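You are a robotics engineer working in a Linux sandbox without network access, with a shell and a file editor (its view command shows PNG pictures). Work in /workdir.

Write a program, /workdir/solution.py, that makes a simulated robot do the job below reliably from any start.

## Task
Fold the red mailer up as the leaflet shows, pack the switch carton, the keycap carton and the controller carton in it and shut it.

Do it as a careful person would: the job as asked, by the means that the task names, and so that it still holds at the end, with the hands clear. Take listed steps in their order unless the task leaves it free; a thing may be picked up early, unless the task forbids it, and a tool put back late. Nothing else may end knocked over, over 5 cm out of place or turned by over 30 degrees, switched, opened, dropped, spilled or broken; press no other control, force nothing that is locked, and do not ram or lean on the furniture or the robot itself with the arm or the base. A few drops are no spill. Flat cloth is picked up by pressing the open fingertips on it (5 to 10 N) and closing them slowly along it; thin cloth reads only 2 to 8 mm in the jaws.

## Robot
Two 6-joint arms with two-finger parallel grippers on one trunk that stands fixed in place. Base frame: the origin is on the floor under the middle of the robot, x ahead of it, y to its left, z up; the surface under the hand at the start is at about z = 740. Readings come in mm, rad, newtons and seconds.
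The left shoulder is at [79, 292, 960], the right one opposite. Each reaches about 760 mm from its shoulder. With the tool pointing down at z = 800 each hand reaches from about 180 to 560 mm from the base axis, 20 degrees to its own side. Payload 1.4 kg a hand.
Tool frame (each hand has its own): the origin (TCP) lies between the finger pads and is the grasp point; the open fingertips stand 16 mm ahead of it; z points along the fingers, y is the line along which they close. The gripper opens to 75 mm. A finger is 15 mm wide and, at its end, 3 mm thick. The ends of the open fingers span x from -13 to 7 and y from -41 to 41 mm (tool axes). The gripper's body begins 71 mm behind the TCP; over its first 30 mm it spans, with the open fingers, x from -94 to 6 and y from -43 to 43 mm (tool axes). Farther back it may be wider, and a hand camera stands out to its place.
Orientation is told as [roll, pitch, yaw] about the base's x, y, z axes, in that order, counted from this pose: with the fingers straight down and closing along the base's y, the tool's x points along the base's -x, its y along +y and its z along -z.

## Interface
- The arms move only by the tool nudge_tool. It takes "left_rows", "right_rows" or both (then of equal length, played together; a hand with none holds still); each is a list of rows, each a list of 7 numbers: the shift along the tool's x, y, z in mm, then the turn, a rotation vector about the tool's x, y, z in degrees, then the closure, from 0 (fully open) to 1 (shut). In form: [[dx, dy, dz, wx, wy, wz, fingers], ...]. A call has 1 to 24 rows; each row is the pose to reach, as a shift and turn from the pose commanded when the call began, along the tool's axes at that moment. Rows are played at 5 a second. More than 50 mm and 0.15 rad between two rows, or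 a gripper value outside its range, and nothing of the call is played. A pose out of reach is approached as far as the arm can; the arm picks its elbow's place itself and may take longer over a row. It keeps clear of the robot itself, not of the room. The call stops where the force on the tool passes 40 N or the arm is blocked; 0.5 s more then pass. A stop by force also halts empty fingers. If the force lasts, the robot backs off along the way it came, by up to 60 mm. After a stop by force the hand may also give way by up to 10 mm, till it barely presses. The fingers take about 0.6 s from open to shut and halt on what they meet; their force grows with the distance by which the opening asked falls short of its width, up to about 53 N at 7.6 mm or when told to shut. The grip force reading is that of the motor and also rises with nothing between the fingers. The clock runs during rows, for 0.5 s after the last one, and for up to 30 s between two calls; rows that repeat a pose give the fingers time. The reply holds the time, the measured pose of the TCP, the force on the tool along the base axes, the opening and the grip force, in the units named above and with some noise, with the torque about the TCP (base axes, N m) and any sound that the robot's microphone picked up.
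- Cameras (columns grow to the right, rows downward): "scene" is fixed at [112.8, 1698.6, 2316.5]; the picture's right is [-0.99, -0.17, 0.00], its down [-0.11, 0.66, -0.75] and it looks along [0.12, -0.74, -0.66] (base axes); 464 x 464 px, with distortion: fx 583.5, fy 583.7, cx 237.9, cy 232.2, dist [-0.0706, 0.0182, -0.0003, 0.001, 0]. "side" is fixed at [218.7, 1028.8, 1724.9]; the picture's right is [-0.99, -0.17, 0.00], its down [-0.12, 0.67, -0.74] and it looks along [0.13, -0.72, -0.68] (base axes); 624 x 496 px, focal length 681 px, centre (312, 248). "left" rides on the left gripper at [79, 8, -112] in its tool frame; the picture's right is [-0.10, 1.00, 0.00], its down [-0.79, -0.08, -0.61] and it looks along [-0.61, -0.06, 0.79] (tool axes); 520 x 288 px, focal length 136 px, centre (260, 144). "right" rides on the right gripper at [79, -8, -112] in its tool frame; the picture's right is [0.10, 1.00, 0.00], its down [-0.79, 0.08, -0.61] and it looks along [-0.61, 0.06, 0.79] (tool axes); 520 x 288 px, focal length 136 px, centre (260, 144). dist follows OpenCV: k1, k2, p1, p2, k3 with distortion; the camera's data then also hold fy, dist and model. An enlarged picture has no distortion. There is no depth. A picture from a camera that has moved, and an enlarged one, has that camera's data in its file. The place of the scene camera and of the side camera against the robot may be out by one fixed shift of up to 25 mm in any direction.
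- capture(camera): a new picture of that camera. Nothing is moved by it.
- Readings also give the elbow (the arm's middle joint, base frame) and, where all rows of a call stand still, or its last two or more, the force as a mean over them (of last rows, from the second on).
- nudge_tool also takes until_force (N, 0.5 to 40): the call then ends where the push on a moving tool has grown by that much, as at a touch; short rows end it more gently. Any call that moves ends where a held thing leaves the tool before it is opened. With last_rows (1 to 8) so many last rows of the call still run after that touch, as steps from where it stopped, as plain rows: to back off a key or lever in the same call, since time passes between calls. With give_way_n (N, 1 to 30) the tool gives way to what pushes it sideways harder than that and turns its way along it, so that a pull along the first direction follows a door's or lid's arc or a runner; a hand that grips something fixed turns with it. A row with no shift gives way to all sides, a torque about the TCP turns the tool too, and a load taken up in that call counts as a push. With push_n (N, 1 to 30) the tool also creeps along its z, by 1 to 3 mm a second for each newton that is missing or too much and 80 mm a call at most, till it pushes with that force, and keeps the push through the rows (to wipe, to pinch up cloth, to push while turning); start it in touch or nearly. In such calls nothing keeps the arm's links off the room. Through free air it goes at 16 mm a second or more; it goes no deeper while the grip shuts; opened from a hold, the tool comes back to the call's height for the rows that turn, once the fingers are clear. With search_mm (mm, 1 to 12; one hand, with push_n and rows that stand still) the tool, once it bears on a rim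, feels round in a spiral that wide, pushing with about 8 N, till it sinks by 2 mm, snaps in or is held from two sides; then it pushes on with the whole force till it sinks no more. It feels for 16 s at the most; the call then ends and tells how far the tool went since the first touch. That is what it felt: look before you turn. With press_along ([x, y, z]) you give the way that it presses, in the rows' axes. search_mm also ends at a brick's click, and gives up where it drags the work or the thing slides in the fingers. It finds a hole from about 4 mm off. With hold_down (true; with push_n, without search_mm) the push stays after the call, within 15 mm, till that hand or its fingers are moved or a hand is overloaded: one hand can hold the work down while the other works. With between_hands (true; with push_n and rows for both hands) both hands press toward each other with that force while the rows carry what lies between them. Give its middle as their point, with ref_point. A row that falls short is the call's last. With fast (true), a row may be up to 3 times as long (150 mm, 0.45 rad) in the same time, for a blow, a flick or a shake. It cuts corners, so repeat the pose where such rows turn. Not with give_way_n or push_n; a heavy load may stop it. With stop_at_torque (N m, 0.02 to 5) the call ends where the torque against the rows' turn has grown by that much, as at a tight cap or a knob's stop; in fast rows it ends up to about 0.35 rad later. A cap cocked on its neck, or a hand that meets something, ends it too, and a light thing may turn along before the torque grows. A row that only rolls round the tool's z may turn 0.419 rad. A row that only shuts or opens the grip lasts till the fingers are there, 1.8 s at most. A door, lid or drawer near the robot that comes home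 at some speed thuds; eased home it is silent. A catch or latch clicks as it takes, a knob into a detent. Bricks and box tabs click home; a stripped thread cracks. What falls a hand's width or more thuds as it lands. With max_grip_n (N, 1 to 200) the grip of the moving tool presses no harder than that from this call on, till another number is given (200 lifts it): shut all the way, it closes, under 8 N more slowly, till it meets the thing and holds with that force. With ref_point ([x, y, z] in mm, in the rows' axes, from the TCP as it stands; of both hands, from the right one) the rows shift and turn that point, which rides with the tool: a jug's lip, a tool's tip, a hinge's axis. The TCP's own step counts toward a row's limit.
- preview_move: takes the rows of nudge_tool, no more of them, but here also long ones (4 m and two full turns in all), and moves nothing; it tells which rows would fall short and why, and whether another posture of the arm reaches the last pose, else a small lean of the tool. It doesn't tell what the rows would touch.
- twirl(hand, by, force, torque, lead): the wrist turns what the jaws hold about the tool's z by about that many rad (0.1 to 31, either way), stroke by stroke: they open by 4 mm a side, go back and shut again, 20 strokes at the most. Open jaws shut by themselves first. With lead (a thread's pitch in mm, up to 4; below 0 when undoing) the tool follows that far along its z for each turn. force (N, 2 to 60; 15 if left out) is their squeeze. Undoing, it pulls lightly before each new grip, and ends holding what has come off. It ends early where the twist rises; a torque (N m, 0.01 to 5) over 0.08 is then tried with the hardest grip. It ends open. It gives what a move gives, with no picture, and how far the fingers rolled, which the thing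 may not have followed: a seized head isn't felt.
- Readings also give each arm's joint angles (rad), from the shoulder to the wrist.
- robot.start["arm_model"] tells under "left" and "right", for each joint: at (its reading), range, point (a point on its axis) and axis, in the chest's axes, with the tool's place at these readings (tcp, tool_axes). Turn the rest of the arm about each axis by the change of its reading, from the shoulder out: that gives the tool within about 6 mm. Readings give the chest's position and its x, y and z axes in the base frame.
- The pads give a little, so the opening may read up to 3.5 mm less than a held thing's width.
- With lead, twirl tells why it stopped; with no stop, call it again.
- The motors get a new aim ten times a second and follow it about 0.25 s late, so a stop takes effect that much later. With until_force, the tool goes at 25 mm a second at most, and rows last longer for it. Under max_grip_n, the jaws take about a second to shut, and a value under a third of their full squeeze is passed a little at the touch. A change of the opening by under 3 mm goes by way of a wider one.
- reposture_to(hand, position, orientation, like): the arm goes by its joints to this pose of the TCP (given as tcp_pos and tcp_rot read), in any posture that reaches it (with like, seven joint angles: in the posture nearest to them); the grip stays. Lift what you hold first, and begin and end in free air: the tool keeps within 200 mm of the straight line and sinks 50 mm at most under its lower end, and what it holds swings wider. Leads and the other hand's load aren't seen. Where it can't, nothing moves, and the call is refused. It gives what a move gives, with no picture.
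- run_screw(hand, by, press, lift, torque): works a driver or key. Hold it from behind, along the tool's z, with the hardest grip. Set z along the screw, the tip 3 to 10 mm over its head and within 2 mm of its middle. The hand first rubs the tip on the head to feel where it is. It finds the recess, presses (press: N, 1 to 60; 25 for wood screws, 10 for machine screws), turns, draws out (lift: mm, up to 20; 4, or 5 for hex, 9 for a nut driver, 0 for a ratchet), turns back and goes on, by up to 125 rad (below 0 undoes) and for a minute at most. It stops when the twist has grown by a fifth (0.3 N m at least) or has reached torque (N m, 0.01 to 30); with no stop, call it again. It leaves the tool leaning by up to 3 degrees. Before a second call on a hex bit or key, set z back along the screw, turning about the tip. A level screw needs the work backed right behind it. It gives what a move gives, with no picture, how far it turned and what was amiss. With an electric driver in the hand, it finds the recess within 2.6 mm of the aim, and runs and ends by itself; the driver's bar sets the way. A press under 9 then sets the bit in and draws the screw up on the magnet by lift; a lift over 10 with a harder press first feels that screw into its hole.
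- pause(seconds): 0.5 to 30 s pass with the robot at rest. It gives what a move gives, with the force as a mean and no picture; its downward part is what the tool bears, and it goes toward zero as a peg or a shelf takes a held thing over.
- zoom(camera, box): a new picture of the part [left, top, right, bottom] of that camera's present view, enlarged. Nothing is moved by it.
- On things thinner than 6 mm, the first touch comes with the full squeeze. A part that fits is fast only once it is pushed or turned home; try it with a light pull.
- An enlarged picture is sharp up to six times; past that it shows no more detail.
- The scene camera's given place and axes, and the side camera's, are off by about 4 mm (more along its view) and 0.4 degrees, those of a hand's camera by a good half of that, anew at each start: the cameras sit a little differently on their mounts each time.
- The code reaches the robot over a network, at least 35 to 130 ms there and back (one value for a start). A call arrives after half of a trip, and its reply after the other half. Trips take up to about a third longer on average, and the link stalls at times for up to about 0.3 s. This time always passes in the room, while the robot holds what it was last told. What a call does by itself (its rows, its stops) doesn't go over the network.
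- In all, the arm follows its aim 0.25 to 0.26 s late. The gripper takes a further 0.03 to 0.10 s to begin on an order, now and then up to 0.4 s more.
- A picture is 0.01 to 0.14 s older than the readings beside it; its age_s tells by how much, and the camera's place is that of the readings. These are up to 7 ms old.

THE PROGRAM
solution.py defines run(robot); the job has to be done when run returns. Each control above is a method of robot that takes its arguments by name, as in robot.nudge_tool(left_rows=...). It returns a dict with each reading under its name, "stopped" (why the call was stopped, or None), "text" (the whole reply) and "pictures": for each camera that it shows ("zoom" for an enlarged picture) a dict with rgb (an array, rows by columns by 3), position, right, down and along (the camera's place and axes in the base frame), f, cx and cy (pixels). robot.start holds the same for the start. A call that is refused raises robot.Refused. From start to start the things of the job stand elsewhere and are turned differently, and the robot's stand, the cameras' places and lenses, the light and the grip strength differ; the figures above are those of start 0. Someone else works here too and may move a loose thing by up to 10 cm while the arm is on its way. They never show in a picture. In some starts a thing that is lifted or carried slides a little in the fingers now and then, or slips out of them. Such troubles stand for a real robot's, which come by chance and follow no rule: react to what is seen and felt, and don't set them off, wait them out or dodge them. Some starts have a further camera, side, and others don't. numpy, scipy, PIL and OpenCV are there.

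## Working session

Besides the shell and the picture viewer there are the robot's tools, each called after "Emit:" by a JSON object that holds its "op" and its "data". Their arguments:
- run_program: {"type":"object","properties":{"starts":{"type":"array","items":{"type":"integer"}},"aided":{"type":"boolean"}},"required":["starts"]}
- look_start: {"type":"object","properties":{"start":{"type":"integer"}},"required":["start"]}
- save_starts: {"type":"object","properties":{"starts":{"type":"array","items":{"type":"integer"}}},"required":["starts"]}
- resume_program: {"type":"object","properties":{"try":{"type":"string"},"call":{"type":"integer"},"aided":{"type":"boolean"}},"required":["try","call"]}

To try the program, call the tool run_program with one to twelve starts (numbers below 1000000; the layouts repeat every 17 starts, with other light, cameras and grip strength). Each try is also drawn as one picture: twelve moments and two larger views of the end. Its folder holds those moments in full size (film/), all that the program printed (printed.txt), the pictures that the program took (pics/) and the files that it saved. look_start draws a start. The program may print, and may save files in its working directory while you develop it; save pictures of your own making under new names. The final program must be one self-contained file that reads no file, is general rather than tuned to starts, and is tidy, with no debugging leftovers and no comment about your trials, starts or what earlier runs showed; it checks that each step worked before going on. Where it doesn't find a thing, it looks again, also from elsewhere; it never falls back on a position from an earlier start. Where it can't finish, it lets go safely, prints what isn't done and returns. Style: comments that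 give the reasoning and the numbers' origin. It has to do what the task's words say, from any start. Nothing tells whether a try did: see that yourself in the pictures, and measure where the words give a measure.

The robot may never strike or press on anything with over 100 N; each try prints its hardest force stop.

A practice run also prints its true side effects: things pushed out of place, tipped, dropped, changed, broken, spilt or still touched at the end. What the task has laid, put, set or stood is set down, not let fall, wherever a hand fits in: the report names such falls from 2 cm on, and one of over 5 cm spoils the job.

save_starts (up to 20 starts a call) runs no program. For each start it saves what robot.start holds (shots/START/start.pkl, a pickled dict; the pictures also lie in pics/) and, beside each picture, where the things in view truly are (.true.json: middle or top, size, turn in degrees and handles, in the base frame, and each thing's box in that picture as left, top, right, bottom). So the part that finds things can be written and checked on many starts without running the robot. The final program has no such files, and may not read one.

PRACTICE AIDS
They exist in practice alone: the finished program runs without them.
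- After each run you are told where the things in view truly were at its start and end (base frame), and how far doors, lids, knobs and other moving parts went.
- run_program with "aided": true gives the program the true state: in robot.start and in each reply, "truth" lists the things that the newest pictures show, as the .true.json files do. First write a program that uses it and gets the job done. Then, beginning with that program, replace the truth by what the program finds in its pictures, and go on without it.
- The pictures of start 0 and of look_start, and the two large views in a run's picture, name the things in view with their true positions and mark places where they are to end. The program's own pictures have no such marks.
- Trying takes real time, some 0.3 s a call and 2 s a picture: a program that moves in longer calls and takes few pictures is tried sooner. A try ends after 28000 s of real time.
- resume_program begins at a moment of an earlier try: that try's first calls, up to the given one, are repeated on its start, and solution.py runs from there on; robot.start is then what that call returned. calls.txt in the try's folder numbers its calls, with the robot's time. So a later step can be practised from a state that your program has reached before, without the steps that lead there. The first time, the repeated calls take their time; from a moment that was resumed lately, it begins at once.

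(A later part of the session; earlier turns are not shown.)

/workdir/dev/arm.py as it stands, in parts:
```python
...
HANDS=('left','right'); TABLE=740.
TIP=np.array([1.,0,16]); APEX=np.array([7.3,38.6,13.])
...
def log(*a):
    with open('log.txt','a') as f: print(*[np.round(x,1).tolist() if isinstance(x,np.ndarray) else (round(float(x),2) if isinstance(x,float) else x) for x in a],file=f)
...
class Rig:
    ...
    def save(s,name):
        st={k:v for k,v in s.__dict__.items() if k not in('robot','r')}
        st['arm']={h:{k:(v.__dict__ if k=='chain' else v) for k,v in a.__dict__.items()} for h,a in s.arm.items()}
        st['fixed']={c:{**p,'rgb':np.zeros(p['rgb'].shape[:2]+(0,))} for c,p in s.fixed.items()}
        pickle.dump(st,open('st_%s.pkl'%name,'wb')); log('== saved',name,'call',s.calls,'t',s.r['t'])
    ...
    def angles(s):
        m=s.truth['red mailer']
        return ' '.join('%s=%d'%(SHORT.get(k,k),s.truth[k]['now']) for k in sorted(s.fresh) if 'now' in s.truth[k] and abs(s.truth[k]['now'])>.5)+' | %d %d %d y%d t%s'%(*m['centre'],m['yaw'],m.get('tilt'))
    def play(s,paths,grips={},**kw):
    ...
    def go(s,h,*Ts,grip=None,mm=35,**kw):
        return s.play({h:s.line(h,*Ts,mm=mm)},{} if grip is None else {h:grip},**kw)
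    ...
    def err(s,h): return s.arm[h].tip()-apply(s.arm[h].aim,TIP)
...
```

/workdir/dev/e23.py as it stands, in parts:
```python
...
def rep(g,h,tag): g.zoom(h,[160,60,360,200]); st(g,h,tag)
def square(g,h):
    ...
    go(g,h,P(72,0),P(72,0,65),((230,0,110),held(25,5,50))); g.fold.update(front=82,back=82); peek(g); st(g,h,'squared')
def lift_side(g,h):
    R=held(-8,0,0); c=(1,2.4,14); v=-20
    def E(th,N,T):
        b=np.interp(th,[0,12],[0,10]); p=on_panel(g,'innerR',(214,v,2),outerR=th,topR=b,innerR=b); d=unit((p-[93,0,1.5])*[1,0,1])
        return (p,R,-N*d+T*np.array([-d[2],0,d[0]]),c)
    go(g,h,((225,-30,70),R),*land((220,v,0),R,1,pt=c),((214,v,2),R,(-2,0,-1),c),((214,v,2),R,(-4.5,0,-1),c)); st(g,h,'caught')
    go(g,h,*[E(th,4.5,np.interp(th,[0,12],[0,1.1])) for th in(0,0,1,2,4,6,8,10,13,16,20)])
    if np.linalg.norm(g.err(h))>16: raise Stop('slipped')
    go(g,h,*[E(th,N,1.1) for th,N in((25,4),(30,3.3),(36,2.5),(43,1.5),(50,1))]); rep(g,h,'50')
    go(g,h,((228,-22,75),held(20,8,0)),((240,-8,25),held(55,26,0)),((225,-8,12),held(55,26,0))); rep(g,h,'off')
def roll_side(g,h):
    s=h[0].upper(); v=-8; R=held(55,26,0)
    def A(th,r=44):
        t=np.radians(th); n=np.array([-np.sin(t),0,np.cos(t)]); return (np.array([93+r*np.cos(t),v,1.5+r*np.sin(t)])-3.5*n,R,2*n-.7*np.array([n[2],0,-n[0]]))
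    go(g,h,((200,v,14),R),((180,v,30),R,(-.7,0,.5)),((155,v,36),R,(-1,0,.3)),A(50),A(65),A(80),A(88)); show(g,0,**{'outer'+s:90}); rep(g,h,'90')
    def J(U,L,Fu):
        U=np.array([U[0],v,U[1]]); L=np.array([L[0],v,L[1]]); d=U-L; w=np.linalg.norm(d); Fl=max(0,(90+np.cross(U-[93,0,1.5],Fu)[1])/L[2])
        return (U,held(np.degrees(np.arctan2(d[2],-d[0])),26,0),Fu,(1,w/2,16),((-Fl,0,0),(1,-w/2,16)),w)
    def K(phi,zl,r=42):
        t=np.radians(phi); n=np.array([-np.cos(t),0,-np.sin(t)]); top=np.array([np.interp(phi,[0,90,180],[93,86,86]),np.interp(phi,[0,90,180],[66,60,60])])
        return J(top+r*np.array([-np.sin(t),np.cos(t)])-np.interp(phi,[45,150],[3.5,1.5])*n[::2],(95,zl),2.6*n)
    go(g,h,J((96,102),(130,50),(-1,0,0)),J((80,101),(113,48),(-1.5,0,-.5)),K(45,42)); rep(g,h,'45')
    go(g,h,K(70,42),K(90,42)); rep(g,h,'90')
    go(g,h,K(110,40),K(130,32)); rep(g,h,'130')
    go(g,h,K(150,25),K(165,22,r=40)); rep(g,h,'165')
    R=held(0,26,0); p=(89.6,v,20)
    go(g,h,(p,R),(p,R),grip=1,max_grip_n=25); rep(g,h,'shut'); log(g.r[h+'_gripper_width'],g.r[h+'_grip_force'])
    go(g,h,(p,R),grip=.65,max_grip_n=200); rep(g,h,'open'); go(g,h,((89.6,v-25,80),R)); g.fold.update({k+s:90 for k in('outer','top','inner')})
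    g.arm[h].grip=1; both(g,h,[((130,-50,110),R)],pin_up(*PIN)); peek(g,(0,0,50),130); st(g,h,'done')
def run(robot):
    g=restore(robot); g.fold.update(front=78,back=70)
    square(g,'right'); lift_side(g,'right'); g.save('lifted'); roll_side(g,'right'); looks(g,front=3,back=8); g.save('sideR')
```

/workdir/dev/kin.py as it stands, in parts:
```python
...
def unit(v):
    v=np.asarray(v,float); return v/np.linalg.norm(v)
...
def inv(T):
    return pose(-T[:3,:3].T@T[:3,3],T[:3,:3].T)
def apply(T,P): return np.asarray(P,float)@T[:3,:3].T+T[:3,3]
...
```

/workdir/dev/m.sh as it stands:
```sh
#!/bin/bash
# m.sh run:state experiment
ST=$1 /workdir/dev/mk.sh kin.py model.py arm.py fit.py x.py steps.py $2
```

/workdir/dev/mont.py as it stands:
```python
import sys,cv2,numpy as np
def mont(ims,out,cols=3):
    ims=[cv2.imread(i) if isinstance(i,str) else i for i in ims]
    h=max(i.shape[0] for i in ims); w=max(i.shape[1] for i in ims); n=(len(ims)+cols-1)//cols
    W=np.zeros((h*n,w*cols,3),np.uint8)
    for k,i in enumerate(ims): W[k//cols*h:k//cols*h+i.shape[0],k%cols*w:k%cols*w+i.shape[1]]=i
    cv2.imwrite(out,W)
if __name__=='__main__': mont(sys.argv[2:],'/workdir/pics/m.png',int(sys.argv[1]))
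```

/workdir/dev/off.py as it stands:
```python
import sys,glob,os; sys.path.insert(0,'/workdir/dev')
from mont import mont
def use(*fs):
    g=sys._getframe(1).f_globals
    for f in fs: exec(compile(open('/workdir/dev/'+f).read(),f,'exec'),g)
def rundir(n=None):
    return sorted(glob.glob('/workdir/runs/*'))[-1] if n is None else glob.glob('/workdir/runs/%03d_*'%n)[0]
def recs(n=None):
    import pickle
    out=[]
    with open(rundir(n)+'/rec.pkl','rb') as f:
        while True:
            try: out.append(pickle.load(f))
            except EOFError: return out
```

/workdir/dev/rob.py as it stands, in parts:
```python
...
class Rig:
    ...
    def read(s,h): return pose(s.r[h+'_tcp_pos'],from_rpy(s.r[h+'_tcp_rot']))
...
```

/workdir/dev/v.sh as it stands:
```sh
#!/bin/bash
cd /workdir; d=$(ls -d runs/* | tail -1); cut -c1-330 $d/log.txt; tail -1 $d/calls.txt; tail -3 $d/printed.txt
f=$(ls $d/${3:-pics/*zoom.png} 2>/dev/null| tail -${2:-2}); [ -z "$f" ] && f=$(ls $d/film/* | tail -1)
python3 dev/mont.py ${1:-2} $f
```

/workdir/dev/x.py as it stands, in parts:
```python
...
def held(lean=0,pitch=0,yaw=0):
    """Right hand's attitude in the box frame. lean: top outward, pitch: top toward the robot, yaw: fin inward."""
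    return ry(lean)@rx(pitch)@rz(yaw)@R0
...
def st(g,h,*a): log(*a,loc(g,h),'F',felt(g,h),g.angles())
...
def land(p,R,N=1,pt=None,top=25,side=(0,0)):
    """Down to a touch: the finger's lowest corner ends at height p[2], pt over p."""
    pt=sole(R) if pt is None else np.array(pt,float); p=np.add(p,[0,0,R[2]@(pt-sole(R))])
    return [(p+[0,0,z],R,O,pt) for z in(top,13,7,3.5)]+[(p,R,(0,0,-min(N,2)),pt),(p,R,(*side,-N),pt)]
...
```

```bash
cd /workdir/dev; python3 - <<'E'
s=open('e23.py').read()
a=s.index("def lift_side"); b=s.index("    go(g,h,((228,-22,75)")
s=s[:a]+'''def lift_side(g,h):
    R=held(-8,0,0); c=(1,2.4,14); v=-20
    def E(z,N,D=0):
        p=np.array([93+np.sqrt(121**2-z*z),v,2+z]); d=unit((p-[93,0,1.5])*[1,0,1])
        return (p,R,-N*d+min(1.1,z/35)*np.array([-d[2],0,d[0]])-[0,0,D],c)
    for k in range(4):
        go(g,h,((228,v,50),R),*land((220,v,0),R,1,pt=c,top=20),E(0,2,2),E(0,5,2))
        go(g,h,E(0,5,1),*[E(z,5) for z in(0,1.5,4,8,16,24)]); st(g,h,'caught')
        if np.linalg.norm(g.err(h))<14: break
    go(g,h,*[E(z,N) for z,N in((34,4.5),(45,4.5),(58,4),(70,3.3),(82,2.5),(92,1.5),(100,1))]); rep(g,h,'50')
'''+s[b:]
s=s.replace("((228,-22,75),held(20,8,0))","((225,-22,85),held(20,8,0))")
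open('e23.py','w').write(s)
E
./m.sh 45:ears e23.py
```

```text
(no output)
```

Emit:
{"op": "resume_program", "data": {"try": "045_start3", "call": 157, "aided": true}}

```text
start 3: the program ran to its end; ended at 427 s after 33 calls; force stops 0; side effects: none; picture: runs/053_start3/film.png
truly, at the start (base frame, mm): red mailer middle [313.0, 25.0, 741.0], turned -89.0 degrees; switch carton middle [493.0, 246.0, 749.0], turned -125.0 degrees; red mailer inside top [317.0, 25.0, 743.0], turned -89.0 degrees; keycap carton middle [352.0, -318.0, 748.0], turned -103.0 degrees; controller carton middle [471.0, -212.0, 748.0], turned -173.0 degrees; red mailer right inner wall middle [317.0, -161.0, 741.0], turned to -0.0 degrees (shut 90.0, open 0.0); red mailer right wall top middle [316.0, -130.0, 741.0], turned to -0.0 degrees (shut 90.0, open 0.0); red mailer right outer wall middle [316.0, -97.0, 741.0], turned to -0.0 degrees (shut 90.0, open 0.0); red mailer right back ear middle [394.0, -85.0, 741.0], turned to 0.0 degrees (shut 90.0, open 0.0); red mailer right front ear middle [236.0, -89.0, 741.0], turned to -0.0 degrees (shut 90.0, open 0.0); red mailer left front ear middle [231.0, 135.0, 741.0], turned to -0.0 degrees (shut 90.0, open 0.0); red mailer front wall middle [232.0, 23.0, 741.0], turned to 0.0 degrees (shut 90.0, open 0.0); red mailer right lid wing middle [475.0, -74.0, 741.0], turned to 0.0 degrees (shut 90.0, open 0.0); red mailer left outer wall middle [309.0, 147.0, 741.0], turned to -0.0 degrees (shut 90.0, open 0.0); red mailer left wall top middle [309.0, 180.0, 741.0], turned to -0.0 degrees (shut 90.0, open 0.0); red mailer left inner wall middle [308.0, 211.0, 741.0], turned to -0.0 degrees (shut 90.0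, open 0.0)
truly, at the end (base frame, mm): red mailer middle [426.0, 1.0, 741.0], turned -91.0 degrees; switch carton middle [425.0, 371.0, 749.0], turned 180.0 degrees; red mailer inside top [430.0, 1.0, 743.0], turned -91.0 degrees; keycap carton middle [367.0, -370.0, 748.0], turned -180.0 degrees; controller carton middle [479.0, -371.0, 748.0], turned -180.0 degrees; red mailer right wall top middle [424.0, -128.0, 790.0], turned to 46.9 degrees (shut 90.0, open 0.0); red mailer right inner wall middle [424.0, -102.0, 805.0], turned to 56.7 degrees (shut 90.0, open 0.0); red mailer right front ear middle [392.0, -89.0, 772.0], turned to 88.9 degrees (shut 90.0, open 0.0); red mailer left front ear middle [395.0, 92.0, 772.0], turned to 89.3 degrees (shut 90.0, open 0.0); red mailer right outer wall middle [424.0, -110.0, 764.0], turned to 51.4 degrees (shut 90.0, open 0.0); red mailer left inner wall middle [429.0, 187.0, 742.0], turned to -0.0 degrees (shut 90.0, open 0.0); red mailer left wall top middle [428.0, 156.0, 742.0], turned to 0.0 degrees (shut 90.0, open 0.0); red mailer left outer wall middle [428.0, 124.0, 742.0], turned to 0.1 degrees (shut 90.0, open 0.0); red mailer right lid wing middle [486.0, -103.0, 849.0], turned to 8.4 degrees (shut 90.0, open 0.0); red mailer right back ear middle [458.0, -91.0, 772.0], turned to 85.7 degrees (shut 90.0, open 0.0); red mailer left lid wing middle [492.0, 103.0, 849.0], turned to -0.0 degrees (shut 90.0, open 0.0)
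truly, parts that move: red mailer right inner wall turns from 90 (shut) to 0 (open) degrees: -0 at the start, -0.7 to 100.3 on the way, 56.7 at the end; red mailer right wall top turns from 90 (shut) to 0 (open) degrees: -0 at the start, -1.1 to 85.3 on the way, 46.9 at the end; red mailer right outer wall turns from 90 (shut) to 0 (open) degrees: -0 at the start, -0 to 91.4 on the way, 51.4 at the end; red mailer right back ear turns from 90 (shut) to 0 (open) degrees: 0 at the start, 0 to 98 on the way, 85.7 at the end; red mailer right front ear turns from 90 (shut) to 0 (open) degrees: -0 at the start, -0 to 100.4 on the way, 88.9 at the end; red mailer left front ear turns from 90 (shut) to 0 (open) degrees: -0 at the start, -0 to 89.3 on the way, 89.3 at the end; red mailer front wall turns from 90 (shut) to 0 (open) degrees: 0 at the start, 0 to 90.2 on the way, 82.9 at the end; red mailer right lid wing turns from 90 (shut) to 0 (open) degrees: 0 at the start, 0 to 13.3 on the way, 8.4 at the end
```

```bash
cd /workdir/dev; ./v.sh 5 10 | cut -c1-200
```

```text
front [48.4, -51.4, 47.2] F [-0.2, 2.6, -0.6] back=70 front=90 bearL=84 fearL=89 lid=1 bearR=85 fearR=90 | 425 1 741 y-91 t0
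back [91.6, 42.7, 120.0] F [0.3, -0.9, 0.4] back=92 front=83 bearL=84 fearL=89 lid=3 bearR=85 wingR=13 tuck=0 | 425 1 741 y-91 t0
squared [230.2, -0.6, 109.9] F [0.1, 0.0, 0.0] back=82 front=83 bearL=84 fearL=89 lid=1 bearR=85 fearR=90 | 425 1 741 y-91 t0
caught [210.4, -19.7, 24.1] F [-4.4, 0.0, -0.2] back=82 front=83 bearL=84 fearL=89 lid=1 fearR=90 innerR=6 outerR=5 topR=6 | 426 1 741 y-91 t0
50 [155.8, -18.3, 99.9] F [-0.3, -0.1, -0.2] back=82 front=83 bearL=84 fearL=89 bearR=85 fearR=90 innerR=0 wingR=8 outerR=10 topR=-1 | 426 1 741 y-91 t0
off [224.9, -8.7, 11.7] F [-0.2, 0.3, 0.0] back=82 front=83 bearL=84 fearL=89 lid=1 fearR=90 innerR=0 outerR=10 topR=-1 | 426 1 741 y-91 t0
== saved lifted call 170 t 404.5
90 [99.9, -10.9, 40.5] F [-2.2, 0.2, 0.1] back=82 front=83 bearL=84 fearL=89 bearR=88 fearR=90 innerR=1 wingR=8 outerR=83 topR=1 | 426 1 741 y-91 t0
45 [81.2, -11.7, 61.8] F [-1.9, 0.0, -1.4] back=81 front=83 bearL=84 fearL=89 bearR=98 fearR=100 innerR=13 wingR=8 outerR=91 topR=34 | 426 1 741 y-91 t0
90 [73.9, -10.0, 49.2] F [-0.6, 0.2, -2.5] back=81 front=83 bearL=84 fearL=89 bearR=96 fearR=97 innerR=15 wingR=8 outerR=91 topR=80 | 426 1 741 y-91 t0
130 [72.7, -8.7, 35.1] F [-0.3, 0.5, -3.1] back=82 front=82 bearL=84 fearL=89 bearR=95 fearR=93 innerR=43 wingR=8 outerR=90 topR=85 | 426 1 741 y-91 t0
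165 [81.8, -6.9, 28.4] F [-3.4, 1.2, -4.0] back=82 front=83 bearL=84 fearL=89 bearR=94 fearR=94 innerR=76 wingR=8 outerR=90 topR=85 | 426 1 741 y-91 t0
shut [86.8, -6.8, 28.2] F [-0.1, 1.5, -4.3] back=82 front=83 bearL=84 fearL=89 bearR=90 fearR=90 innerR=100 wingR=8 outerR=90 topR=71 | 426 1 741 y-91 t0
13.9 19.7
open [90.4, -5.8, 28.9] F [-0.6, 1.5, -4.9] back=82 front=82 bearL=84 fearL=89 bearR=89 fearR=89 innerR=97 wingR=8 outerR=88 topR=68 | 426 1 741 y-91 t0
done [129.9, -50.4, 109.6] F [0.0, -0.1, 0.2] front=82 bearL=84 fearL=89 lid=1 fearR=88 innerR=56 wingR=8 outerR=51 topR=46 tuck=0 | 426 1 741 y-91 t0
look l [430.6, 0.9] -90.48 {'front': 77, 'back': 83} 255 0.63 0.17 T: fearL=89 bearR=85 fearR=88 innerR=56 wingR=8 outerR=51 topR=46 | 426 1 741 y-91 t0
look r [430.8, 0.1] -90.37 {'front': 76, 'back': 82} 175 0.48 0.21 T: fearL=89 bearR=85 fearR=88 innerR=56 wingR=8 outerR=51 topR=46 | 426 1 741 y-91 t0
== saved sideR call 190 t 426.1
190 426.5 s capture
```

View /workdir/pics/m.png

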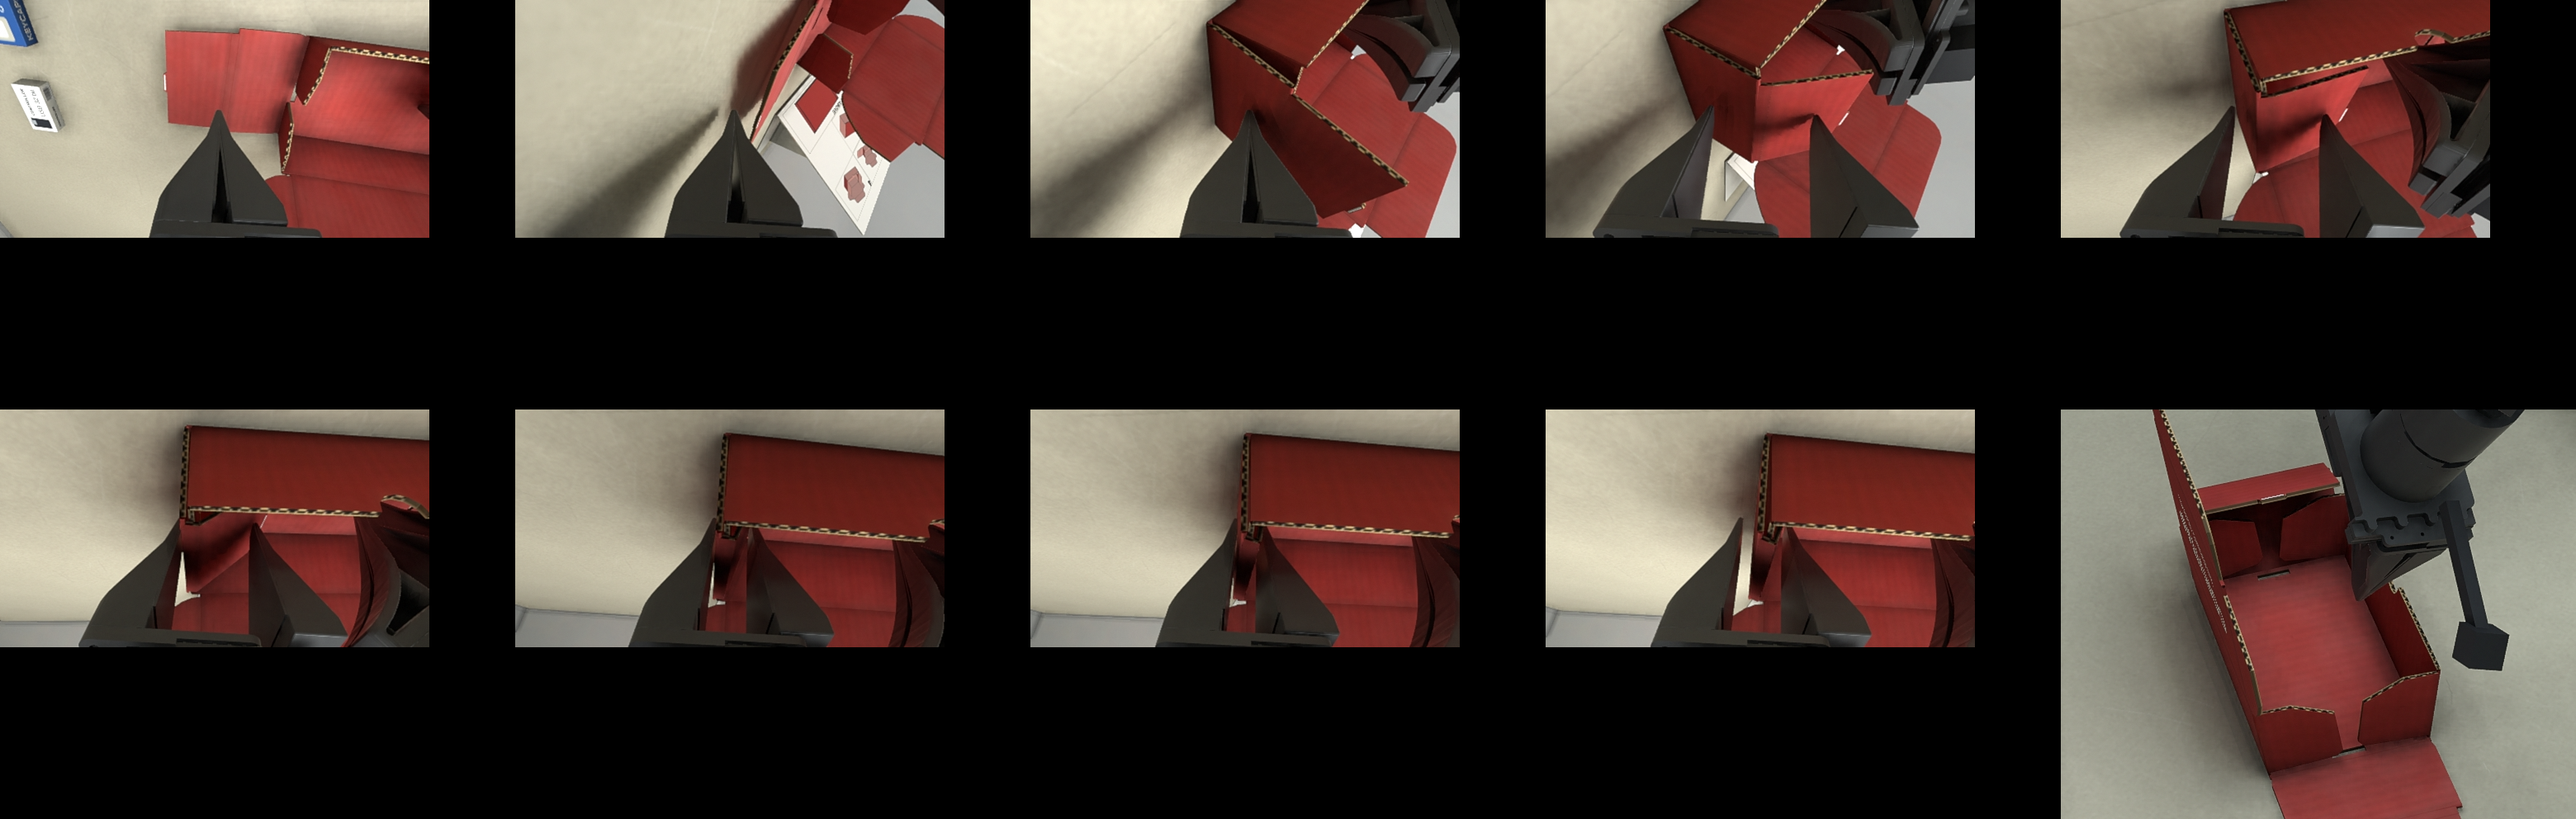

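```bash
cd /workdir/dev; python3 - <<'E'
s=open('e23.py').read()
a=s.index("    R=held(0,26,0); p=(89.6"); b=s.index("    go(g,h,(p,R),grip=.65")
s=s[:a]+'''    R=held(0,26,0); p=(87,v+6,10)
    go(g,h,(p,R,(-1.5,0,-2),TIP,20),(p,R,(-1.5,0,0),TIP,20)); rep(g,h,'low')
    p=(89.6,v+6,10)
    for N in(8,14,22,35,53):
        go(g,h,(p,R),(p,R),grip=1,max_grip_n=N); rep(g,h,'shut'); log(g.r[h+'_gripper_width'],g.r[h+'_grip_force'])
'''+s[b:]
s=s.replace("rep(g,h,'45')","pass").replace("rep(g,h,'90')","pass").replace("rep(g,h,'130')","pass").replace("((89.6,v-25,80),R)","((89.6,v-22,80),R)")
s=s.replace("square(g,'right'); lift_side(g,'right'); g.save('lifted'); ","").replace("g.fold.update(front=78,back=70)","pass")
open('e23.py','w').write(s)
E
python3 dry.py 53:lifted e23.py | grep rows; ./m.sh 53:lifted e23.py
```

```text
   [5 rows] r.fin-fearR -1@4, hands 9@3
   [3 rows] r.fin-fearR -1@2
   [3 rows] r.fin-fearR -1@0, r.fin-bearR 0@1
   [2 rows] r.fin-fearR -1@0, r.fin-bearR -1@0
   [2 rows] r.fin-fearR -1@0, r.fin-bearR -1@0
   [2 rows] r.fin-fearR -1@0, r.fin-bearR -1@0
   [2 rows] r.fin-fearR -1@0, r.fin-bearR -1@0
   [2 rows] r.fin-fearR -1@0, r.fin-bearR -1@0
```

Emit:
{"op": "resume_program", "data": {"try": "053_start3", "call": 170, "aided": true}}

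```text
start 3: the program ran to its end; ended at 417 s after 7 calls; force stops 0; side effects: spares box is still touched; spares box right side is still touched; spares box right inner is still touched; picture: runs/054_start3/film.png
truly, at the start (base frame, mm): red mailer middle [313.0, 25.0, 741.0], turned -89.0 degrees; switch carton middle [493.0, 246.0, 749.0], turned -125.0 degrees; red mailer inside top [317.0, 25.0, 743.0], turned -89.0 degrees; keycap carton middle [352.0, -318.0, 748.0], turned -103.0 degrees; controller carton middle [471.0, -212.0, 748.0], turned -173.0 degrees; red mailer right inner wall middle [317.0, -161.0, 741.0], turned to -0.0 degrees (shut 90.0, open 0.0); red mailer right wall top middle [316.0, -130.0, 741.0], turned to -0.0 degrees (shut 90.0, open 0.0); red mailer right outer wall middle [316.0, -97.0, 741.0], turned to -0.0 degrees (shut 90.0, open 0.0); red mailer right back ear middle [394.0, -85.0, 741.0], turned to 0.0 degrees (shut 90.0, open 0.0); red mailer right front ear middle [236.0, -89.0, 741.0], turned to -0.0 degrees (shut 90.0, open 0.0); red mailer left front ear middle [231.0, 135.0, 741.0], turned to -0.0 degrees (shut 90.0, open 0.0); red mailer front wall middle [232.0, 23.0, 741.0], turned to 0.0 degrees (shut 90.0, open 0.0); red mailer right lid wing middle [475.0, -74.0, 741.0], turned to 0.0 degrees (shut 90.0, open 0.0); red mailer left outer wall middle [309.0, 147.0, 741.0], turned to -0.0 degrees (shut 90.0, open 0.0); red mailer left wall top middle [309.0, 180.0, 741.0], turned to -0.0 degrees (shut 90.0, open 0.0); red mailer left inner wall middle [308.0, 211.0, 741.0], turned to -0.0 degrees (shut 90.0, open 0.0)
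truly, at the end (base frame, mm): red mailer middle [426.0, 0.0, 742.0], turned -91.0 degrees; switch carton middle [425.0, 371.0, 749.0], turned 180.0 degrees; red mailer inside top [430.0, -1.0, 744.0], turned -91.0 degrees; keycap carton middle [367.0, -370.0, 748.0], turned -180.0 degrees; controller carton middle [479.0, -371.0, 748.0], turned -180.0 degrees; red mailer right inner wall middle [425.0, -82.0, 775.0], turned to 94.1 degrees (shut 90.0, open 0.0); red mailer right outer wall middle [425.0, -94.0, 772.0], turned to 88.9 degrees (shut 90.0, open 0.0); red mailer right front ear middle [392.0, -90.0, 773.0], turned to 89.3 degrees (shut 90.0, open 0.0); red mailer right wall top middle [425.0, -91.0, 802.0], turned to 73.7 degrees (shut 90.0, open 0.0); red mailer right back ear middle [457.0, -91.0, 773.0], turned to 89.2 degrees (shut 90.0, open 0.0); red mailer left front ear middle [395.0, 90.0, 772.0], turned to 89.3 degrees (shut 90.0, open 0.0); red mailer front wall middle [371.0, 0.0, 771.0], turned to 83.1 degrees (shut 90.0, open 0.0); red mailer left back ear middle [460.0, 91.0, 772.0], turned to 84.7 degrees (shut 90.0, open 0.0); red mailer back wall middle [481.0, -1.0, 771.0], turned to 82.8 degrees (shut 90.0, open 0.0); red mailer left outer wall middle [428.0, 122.0, 742.0], turned to 0.4 degrees (shut 90.0, open 0.0); red mailer right lid wing middle [486.0, -104.0, 850.0], turned to 8.4 degrees (shut 90.0, open 0.0)
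truly, parts that move: red mailer right inner wall turns from 90 (shut) to 0 (open) degrees: -0 at the start, -0.6 to 94.1 on the way, 94.1 at the end; red mailer right wall top turns from 90 (shut) to 0 (open) degrees: -0 at the start, -1 to 85.7 on the way, 73.7 at the end; red mailer right outer wall turns from 90 (shut) to 0 (open) degrees: -0 at the start, -0 to 91.5 on the way, 88.9 at the end; red mailer right back ear turns from 90 (shut) to 0 (open) degrees: 0 at the start, 0 to 98.5 on the way, 89.2 at the end; red mailer right front ear turns from 90 (shut) to 0 (open) degrees: -0 at the start, -0 to 101.1 on the way, 89.3 at the end; red mailer left front ear turns from 90 (shut) to 0 (open) degrees: -0 at the start, -0 to 89.3 on the way, 89.3 at the end; red mailer front wall turns from 90 (shut) to 0 (open) degrees: 0 at the start, 0 to 90.2 on the way, 83.1 at the end; red mailer right lid wing turns from 90 (shut) to 0 (open) degrees: 0 at the start, 0 to 13.3 on the way, 8.4 at the end
```

```bash
cd /workdir/dev; ./v.sh 5 10 | cut -c1-200
```

```text
165 [82.0, -7.4, 28.0] F [-3.4, 1.3, -4.0] back=82 front=83 bearL=84 fearL=89 bearR=93 fearR=91 innerR=77 wingR=8 outerR=90 topR=85 | 426 1 741 y-91 t0
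  !! stopped in row 3 (right hand): the held thing left the tool; the commanded pose is now the measured one ['stopped in row 3 (right hand): the held thing left the tool; the commanded pose is now th
EXC Stop('stopped in row 3 (right hand): the held thing left the tool; the commanded pose is now the measured one') [522, 518, 510, 369, 217, 202]
177 416.9 s nudge_tool
```

```bash
cd /workdir/dev; cat > t.py <<'E'
from off import *
use('kin.py','model.py','arm.py','fit.py','x.py')
st=pickle.load(open(rundir(53)+'/st_lifted.pkl','rb')); B=st['B']
for e in recs(54)[-3:]:
    if e['kind']=='move':
        r=e['r']; print(r['stopped'],{k:r[k] for k in r if 'force' in k or 'width' in k})
        for h in HANDS: print(h,apply(inv(B)@e['true'][h],TIP).round(1))
E
python3 t.py; cat ../runs/054_start3/log.txt | cut -c1-500 | tail -2; tail -3 ../runs/054_start3/calls.txt
```

```text
None {'left_force': [-1.8, 1.0, 22.1], 'left_gripper_width': 0.0, 'left_grip_force': 42.5, 'right_force': [0.9, 0.2, 0.8], 'right_gripper_width': 42.6, 'right_grip_force': 0.9}
left [-36.2 -10.6   1.6]
right [72.8 -8.9 34.8]
None {'left_force': [0.1, 2.1, 21.8], 'left_gripper_width': 0.0, 'left_grip_force': 42.7, 'right_force': [-0.6, -2.5, 3.1], 'right_gripper_width': 21.0, 'right_grip_force': 2.6}
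left [-36.2 -10.6   1.6]
right [82.  -7.4 28. ]
stopped in row 3 (right hand): the held thing left the tool; the commanded pose is now the measured one {'left_force': [-0.1, 0.6, 0.1], 'left_gripper_width': 0.0, 'left_grip_force': 42.7, 'right_force': [0.3, -0.1, -0.2], 'right_gripper_width': 19.9, 'right_grip_force': 1.1}
left [-30.6  -0.7   7.9]
right [87.1 -1.1 17.9]
  !! stopped in row 3 (right hand): the held thing left the tool; the commanded pose is now the measured one ['stopped in row 3 (right hand): the held thing left the tool; the commanded pose is now the measured one']
EXC Stop('stopped in row 3 (right hand): the held thing left the tool; the commanded pose is now the measured one') [522, 518, 510, 369, 217, 202]
175 415.2 s nudge_tool
176 415.3 s zoom
177 416.9 s nudge_tool
```

```bash
cd /workdir/dev; python3 - <<'E'
s=open('e23.py').read()
s=s.replace("go(g,h,K(150,25),K(165,22,r=40)); rep(g,h,'165')","pass")
s=s.replace("p=(87,v+6,10)","p=(82,v+6,10)").replace("go(g,h,(p,R,(-1.5,0,-2),TIP,20),(p,R,(-1.5,0,0),TIP,20))","go(g,h,K(150,25),(p,R,(-1,0,-4),TIP,25),(p,R,(-1,0,-1.5),TIP,25))")
open('e23.py','w').write(s)
E
./m.sh 53:lifted e23.py
```

```text
(no output)
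```

Emit:
{"op": "resume_program", "data": {"try": "053_start3", "call": 170, "aided": true}}

```text
start 3: the program ran to its end; ended at 430 s after 24 calls; force stops 0; side effects: none; picture: runs/055_start3/film.png
truly, at the start (base frame, mm): red mailer middle [313.0, 25.0, 741.0], turned -89.0 degrees; switch carton middle [493.0, 246.0, 749.0], turned -125.0 degrees; red mailer inside top [317.0, 25.0, 743.0], turned -89.0 degrees; keycap carton middle [352.0, -318.0, 748.0], turned -103.0 degrees; controller carton middle [471.0, -212.0, 748.0], turned -173.0 degrees; red mailer right inner wall middle [317.0, -161.0, 741.0], turned to -0.0 degrees (shut 90.0, open 0.0); red mailer right wall top middle [316.0, -130.0, 741.0], turned to -0.0 degrees (shut 90.0, open 0.0); red mailer right outer wall middle [316.0, -97.0, 741.0], turned to -0.0 degrees (shut 90.0, open 0.0); red mailer right back ear middle [394.0, -85.0, 741.0], turned to 0.0 degrees (shut 90.0, open 0.0); red mailer right front ear middle [236.0, -89.0, 741.0], turned to -0.0 degrees (shut 90.0, open 0.0); red mailer left front ear middle [231.0, 135.0, 741.0], turned to -0.0 degrees (shut 90.0, open 0.0); red mailer front wall middle [232.0, 23.0, 741.0], turned to 0.0 degrees (shut 90.0, open 0.0); red mailer right lid wing middle [475.0, -74.0, 741.0], turned to 0.0 degrees (shut 90.0, open 0.0); red mailer left outer wall middle [309.0, 147.0, 741.0], turned to -0.0 degrees (shut 90.0, open 0.0); red mailer left wall top middle [309.0, 180.0, 741.0], turned to -0.0 degrees (shut 90.0, open 0.0); red mailer left inner wall middle [308.0, 211.0, 741.0], turned to -0.0 degrees (shut 90.0, open 0.0)
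truly, at the end (base frame, mm): red mailer middle [426.0, 1.0, 741.0], turned -91.0 degrees; switch carton middle [425.0, 371.0, 749.0], turned 180.0 degrees; red mailer inside top [430.0, 1.0, 743.0], turned -91.0 degrees; keycap carton middle [367.0, -370.0, 748.0], turned -180.0 degrees; controller carton middle [479.0, -371.0, 748.0], turned -180.0 degrees; red mailer right wall top middle [424.0, -128.0, 790.0], turned to 47.2 degrees (shut 90.0, open 0.0); red mailer right inner wall middle [425.0, -101.0, 803.0], turned to 62.8 degrees (shut 90.0, open 0.0); red mailer left front ear middle [395.0, 92.0, 772.0], turned to 89.3 degrees (shut 90.0, open 0.0); red mailer right front ear middle [392.0, -89.0, 772.0], turned to 88.2 degrees (shut 90.0, open 0.0); red mailer right outer wall middle [425.0, -110.0, 764.0], turned to 51.1 degrees (shut 90.0, open 0.0); red mailer left wall top middle [428.0, 156.0, 742.0], turned to 0.0 degrees (shut 90.0, open 0.0); red mailer left inner wall middle [429.0, 187.0, 742.0], turned to -0.0 degrees (shut 90.0, open 0.0); red mailer left outer wall middle [428.0, 124.0, 742.0], turned to 0.2 degrees (shut 90.0, open 0.0); red mailer right lid wing middle [486.0, -103.0, 849.0], turned to 8.4 degrees (shut 90.0, open 0.0); red mailer left lid wing middle [492.0, 103.0, 849.0], turned to -0.0 degrees (shut 90.0, open 0.0); red mailer right back ear middle [458.0, -91.0, 772.0], turned to 85.7 degrees (shut 90.0, open 0.0)
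truly, parts that move: red mailer right inner wall turns from 90 (shut) to 0 (open) degrees: -0 at the start, -0.6 to 110.6 on the way, 62.8 at the end; red mailer right wall top turns from 90 (shut) to 0 (open) degrees: -0 at the start, -1 to 85.9 on the way, 47.2 at the end; red mailer right outer wall turns from 90 (shut) to 0 (open) degrees: -0 at the start, -0 to 91.6 on the way, 51.1 at the end; red mailer right back ear turns from 90 (shut) to 0 (open) degrees: 0 at the start, 0 to 99.3 on the way, 85.7 at the end; red mailer right front ear turns from 90 (shut) to 0 (open) degrees: -0 at the start, -0 to 102 on the way, 88.2 at the end; red mailer left front ear turns from 90 (shut) to 0 (open) degrees: -0 at the start, -0 to 89.3 on the way, 89.3 at the end; red mailer front wall turns from 90 (shut) to 0 (open) degrees: 0 at the start, 0 to 83.6 on the way, 83.1 at the end; red mailer right lid wing turns from 90 (shut) to 0 (open) degrees: 0 at the start, 0 to 8.5 on the way, 8.4 at the end
```

```bash
cd /workdir/dev; ./v.sh 4 8 | cut -c1-200
```

```text
low [81.6, -5.4, 12.2] F [-1.2, 1.1, -3.6] back=82 front=83 bearL=84 fearL=89 bearR=92 fearR=92 innerR=77 wingR=8 outerR=90 topR=85 | 426 1 741 y-91 t0
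shut [86.1, -5.0, 12.6] F [0.4, 1.2, -1.9] back=82 front=83 bearL=84 fearL=89 bearR=89 fearR=89 innerR=94 wingR=8 outerR=89 topR=75 | 426 1 741 y-91 t0
17.9 6.4
shut [90.5, -4.8, 12.0] F [-0.2, 1.0, -1.9] back=82 front=83 bearL=84 fearL=89 bearR=89 fearR=89 innerR=110 wingR=8 outerR=89 topR=69 | 426 1 741 y-91 t0
8.9 13.5
shut [91.1, -5.1, 11.9] F [-0.3, 1.0, -2.0] back=82 front=83 bearL=84 fearL=89 bearR=89 fearR=89 innerR=110 wingR=8 outerR=89 topR=69 | 426 1 741 y-91 t0
8.6 37.1
shut [91.1, -5.1, 11.9] F [-0.3, 1.0, -2.0] back=82 front=83 bearL=84 fearL=89 bearR=89 fearR=89 innerR=110 wingR=8 outerR=89 topR=69 | 426 1 741 y-91 t0
8.6 37.7
shut [91.1, -5.1, 11.9] F [-0.3, 1.0, -2.0] back=82 front=83 bearL=84 fearL=89 bearR=89 fearR=89 innerR=110 wingR=8 outerR=89 topR=69 | 426 1 741 y-91 t0
8.6 37.3
open [90.8, -4.7, 12.0] F [-0.2, 0.9, -1.9] back=82 front=83 bearL=84 fearL=89 bearR=89 fearR=89 innerR=101 wingR=8 outerR=89 topR=68 | 426 1 741 y-91 t0
done [130.2, -50.4, 110.5] F [0.0, -0.1, -0.2] front=83 bearL=84 fearL=89 lid=1 fearR=88 innerR=62 wingR=8 outerR=51 topR=47 tuck=0 | 426 1 741 y-91 t0
look l [431.3, 1.6] -90.32 {'front': 77, 'back': 83} 234 0.58 0.12 T: fearL=89 bearR=85 fearR=88 innerR=62 wingR=8 outerR=51 topR=47 | 426 1 741 y-91 t0
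look r [431.0, 0.5] -90.4 {'front': 76, 'back': 82} 174 0.45 0.23 T: fearL=89 bearR=85 fearR=88 innerR=62 wingR=8 outerR=51 topR=47 | 426 1 741 y-91 t0
== saved sideR call 194 t 429.5
194 429.9 s capture
```

View /workdir/pics/m.png

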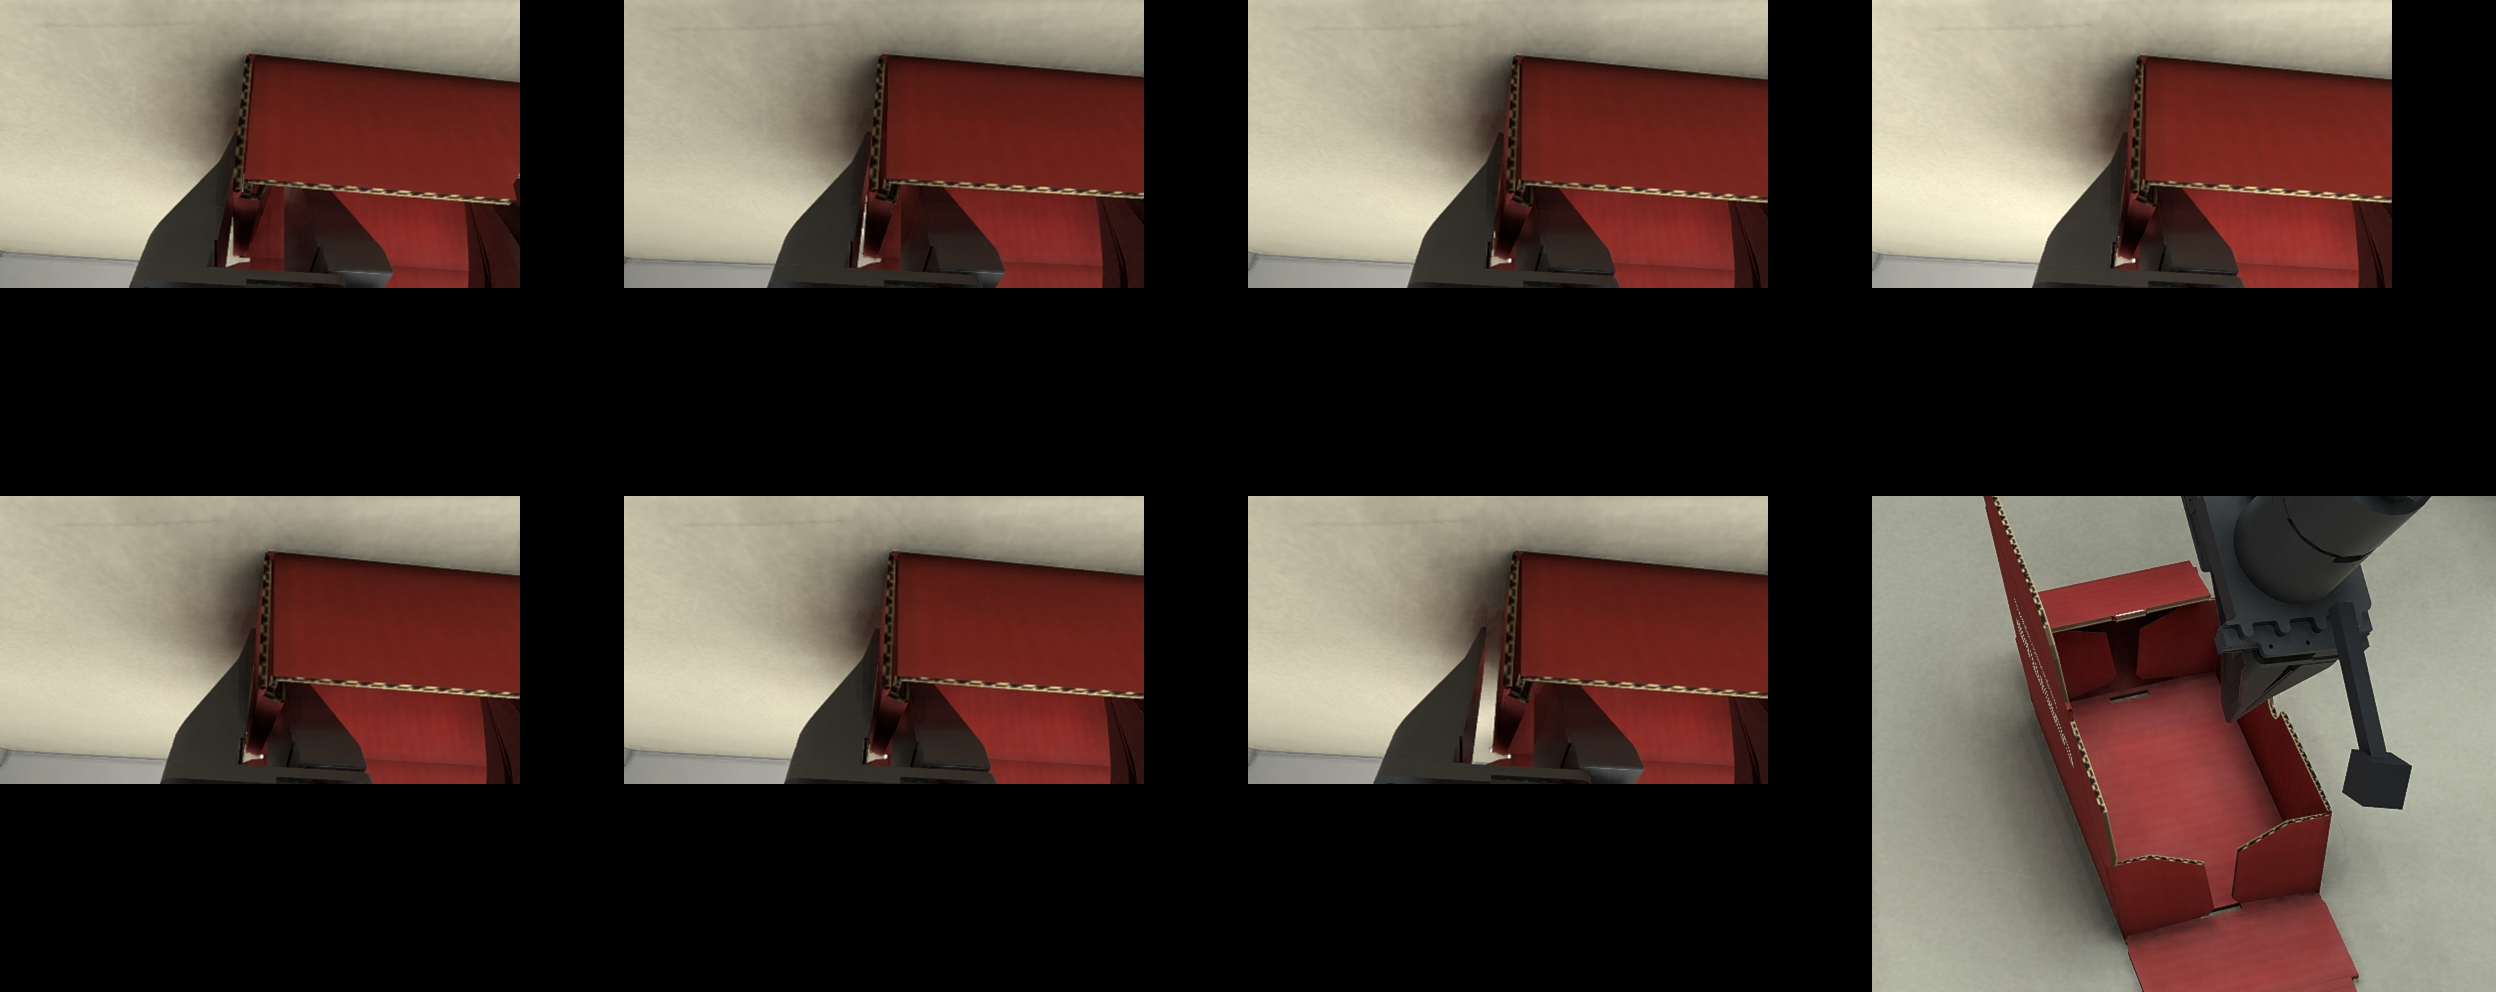

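```bash
cd /workdir/dev; sed -i "s/'%s=%d'%(SHORT/'%s=%.1f'%(SHORT/" arm.py; python3 - <<'E'
s=open('e23.py').read()
a=s.index("    for N in(8,14"); b=s.index("    go(g,h,(p,R),grip=.65")
s=s[:a]+'''    go(g,h,(p,R),(p,R),grip=1,max_grip_n=15); rep(g,h,'shut'); log(g.r[h+'_gripper_width'],g.r[h+'_grip_force'])
    for D,lean in((6,0),(12,0),(18,0),(12,-5),(12,-10),(0,0)):
        go(g,h,(p,held(lean,26,0),(0,0,-D))); rep(g,h,D); log(g.r[h+'_gripper_width'],g.r[h+'_grip_force'])
'''+s[b:]
s=s.replace("p=(82,v+6,10)","p=(82,v+6,13)").replace("p=(89.6,v+6,10)","p=(89.6,v+6,14)")
open('e23.py','w').write(s)
E
python3 dry.py 53:lifted e23.py | grep rows | grep -v ear; ./m.sh 53:lifted e23.py
```

```text
(no output)
```

Emit:
{"op": "resume_program", "data": {"try": "053_start3", "call": 170, "aided": true}}

```text
start 3: the program ran to its end; ended at 433 s after 28 calls; force stops 0; side effects: none; picture: runs/056_start3/film.png
truly, at the start (base frame, mm): red mailer middle [313.0, 25.0, 741.0], turned -89.0 degrees; switch carton middle [493.0, 246.0, 749.0], turned -125.0 degrees; red mailer inside top [317.0, 25.0, 743.0], turned -89.0 degrees; keycap carton middle [352.0, -318.0, 748.0], turned -103.0 degrees; controller carton middle [471.0, -212.0, 748.0], turned -173.0 degrees; red mailer right inner wall middle [317.0, -161.0, 741.0], turned to -0.0 degrees (shut 90.0, open 0.0); red mailer right wall top middle [316.0, -130.0, 741.0], turned to -0.0 degrees (shut 90.0, open 0.0); red mailer right outer wall middle [316.0, -97.0, 741.0], turned to -0.0 degrees (shut 90.0, open 0.0); red mailer right back ear middle [394.0, -85.0, 741.0], turned to 0.0 degrees (shut 90.0, open 0.0); red mailer right front ear middle [236.0, -89.0, 741.0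], turned to -0.0 degrees (shut 90.0, open 0.0); red mailer left front ear middle [231.0, 135.0, 741.0], turned to -0.0 degrees (shut 90.0, open 0.0); red mailer front wall middle [232.0, 23.0, 741.0], turned to 0.0 degrees (shut 90.0, open 0.0); red mailer right lid wing middle [475.0, -74.0, 741.0], turned to 0.0 degrees (shut 90.0, open 0.0); red mailer left outer wall middle [309.0, 147.0, 741.0], turned to -0.0 degrees (shut 90.0, open 0.0); red mailer left wall top middle [309.0, 180.0, 741.0], turned to -0.0 degrees (shut 90.0, open 0.0); red mailer left inner wall middle [308.0, 211.0, 741.0], turned to -0.0 degrees (shut 90.0, open 0.0)
truly, at the end (base frame, mm): red mailer middle [426.0, 1.0, 741.0], turned -91.0 degrees; switch carton middle [425.0, 371.0, 749.0], turned 180.0 degrees; red mailer inside top [430.0, 1.0, 743.0], turned -91.0 degrees; keycap carton middle [367.0, -370.0, 748.0], turned -180.0 degrees; controller carton middle [479.0, -371.0, 748.0], turned -180.0 degrees; red mailer right front ear middle [392.0, -89.0, 772.0], turned to 89.4 degrees (shut 90.0, open 0.0); red mailer left front ear middle [395.0, 91.0, 772.0], turned to 89.3 degrees (shut 90.0, open 0.0); red mailer right wall top middle [424.0, -89.0, 800.0], turned to 75.8 degrees (shut 90.0, open 0.0); red mailer right outer wall middle [424.0, -93.0, 771.0], turned to 89.6 degrees (shut 90.0, open 0.0); red mailer right inner wall middle [424.0, -86.0, 773.0], turned to 103.3 degrees (shut 90.0, open 0.0); red mailer left wall top middle [428.0, 156.0, 742.0], turned to 0.0 degrees (shut 90.0, open 0.0); red mailer left inner wall middle [429.0, 187.0, 742.0], turned to -0.0 degrees (shut 90.0, open 0.0); red mailer left outer wall middle [428.0, 123.0, 742.0], turned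 to 0.4 degrees (shut 90.0, open 0.0); red mailer right lid wing middle [485.0, -103.0, 849.0], turned to 8.4 degrees (shut 90.0, open 0.0); red mailer right back ear middle [457.0, -90.0, 772.0], turned to 89.4 degrees (shut 90.0, open 0.0); red mailer left lid wing middle [492.0, 103.0, 849.0], turned to -0.0 degrees (shut 90.0, open 0.0)
truly, parts that move: red mailer right inner wall turns from 90 (shut) to 0 (open) degrees: -0 at the start, -0.6 to 110.5 on the way, 103.3 at the end; red mailer right wall top turns from 90 (shut) to 0 (open) degrees: -0 at the start, -1 to 85.7 on the way, 75.8 at the end; red mailer right outer wall turns from 90 (shut) to 0 (open) degrees: -0 at the start, -0 to 91.4 on the way, 89.6 at the end; red mailer right back ear turns from 90 (shut) to 0 (open) degrees: 0 at the start, 0 to 98.2 on the way, 89.4 at the end; red mailer right front ear turns from 90 (shut) to 0 (open) degrees: -0 at the start, -0 to 100.5 on the way, 89.4 at the end; red mailer left front ear turns from 90 (shut) to 0 (open) degrees: -0 at the start, -0 to 89.3 on the way, 89.3 at the end; red mailer front wall turns from 90 (shut) to 0 (open) degrees: 0 at the start, 0 to 83.6 on the way, 83 at the end; red mailer right lid wing turns from 90 (shut) to 0 (open) degrees: 0 at the start, 0 to 8.5 on the way, 8.4 at the end
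```

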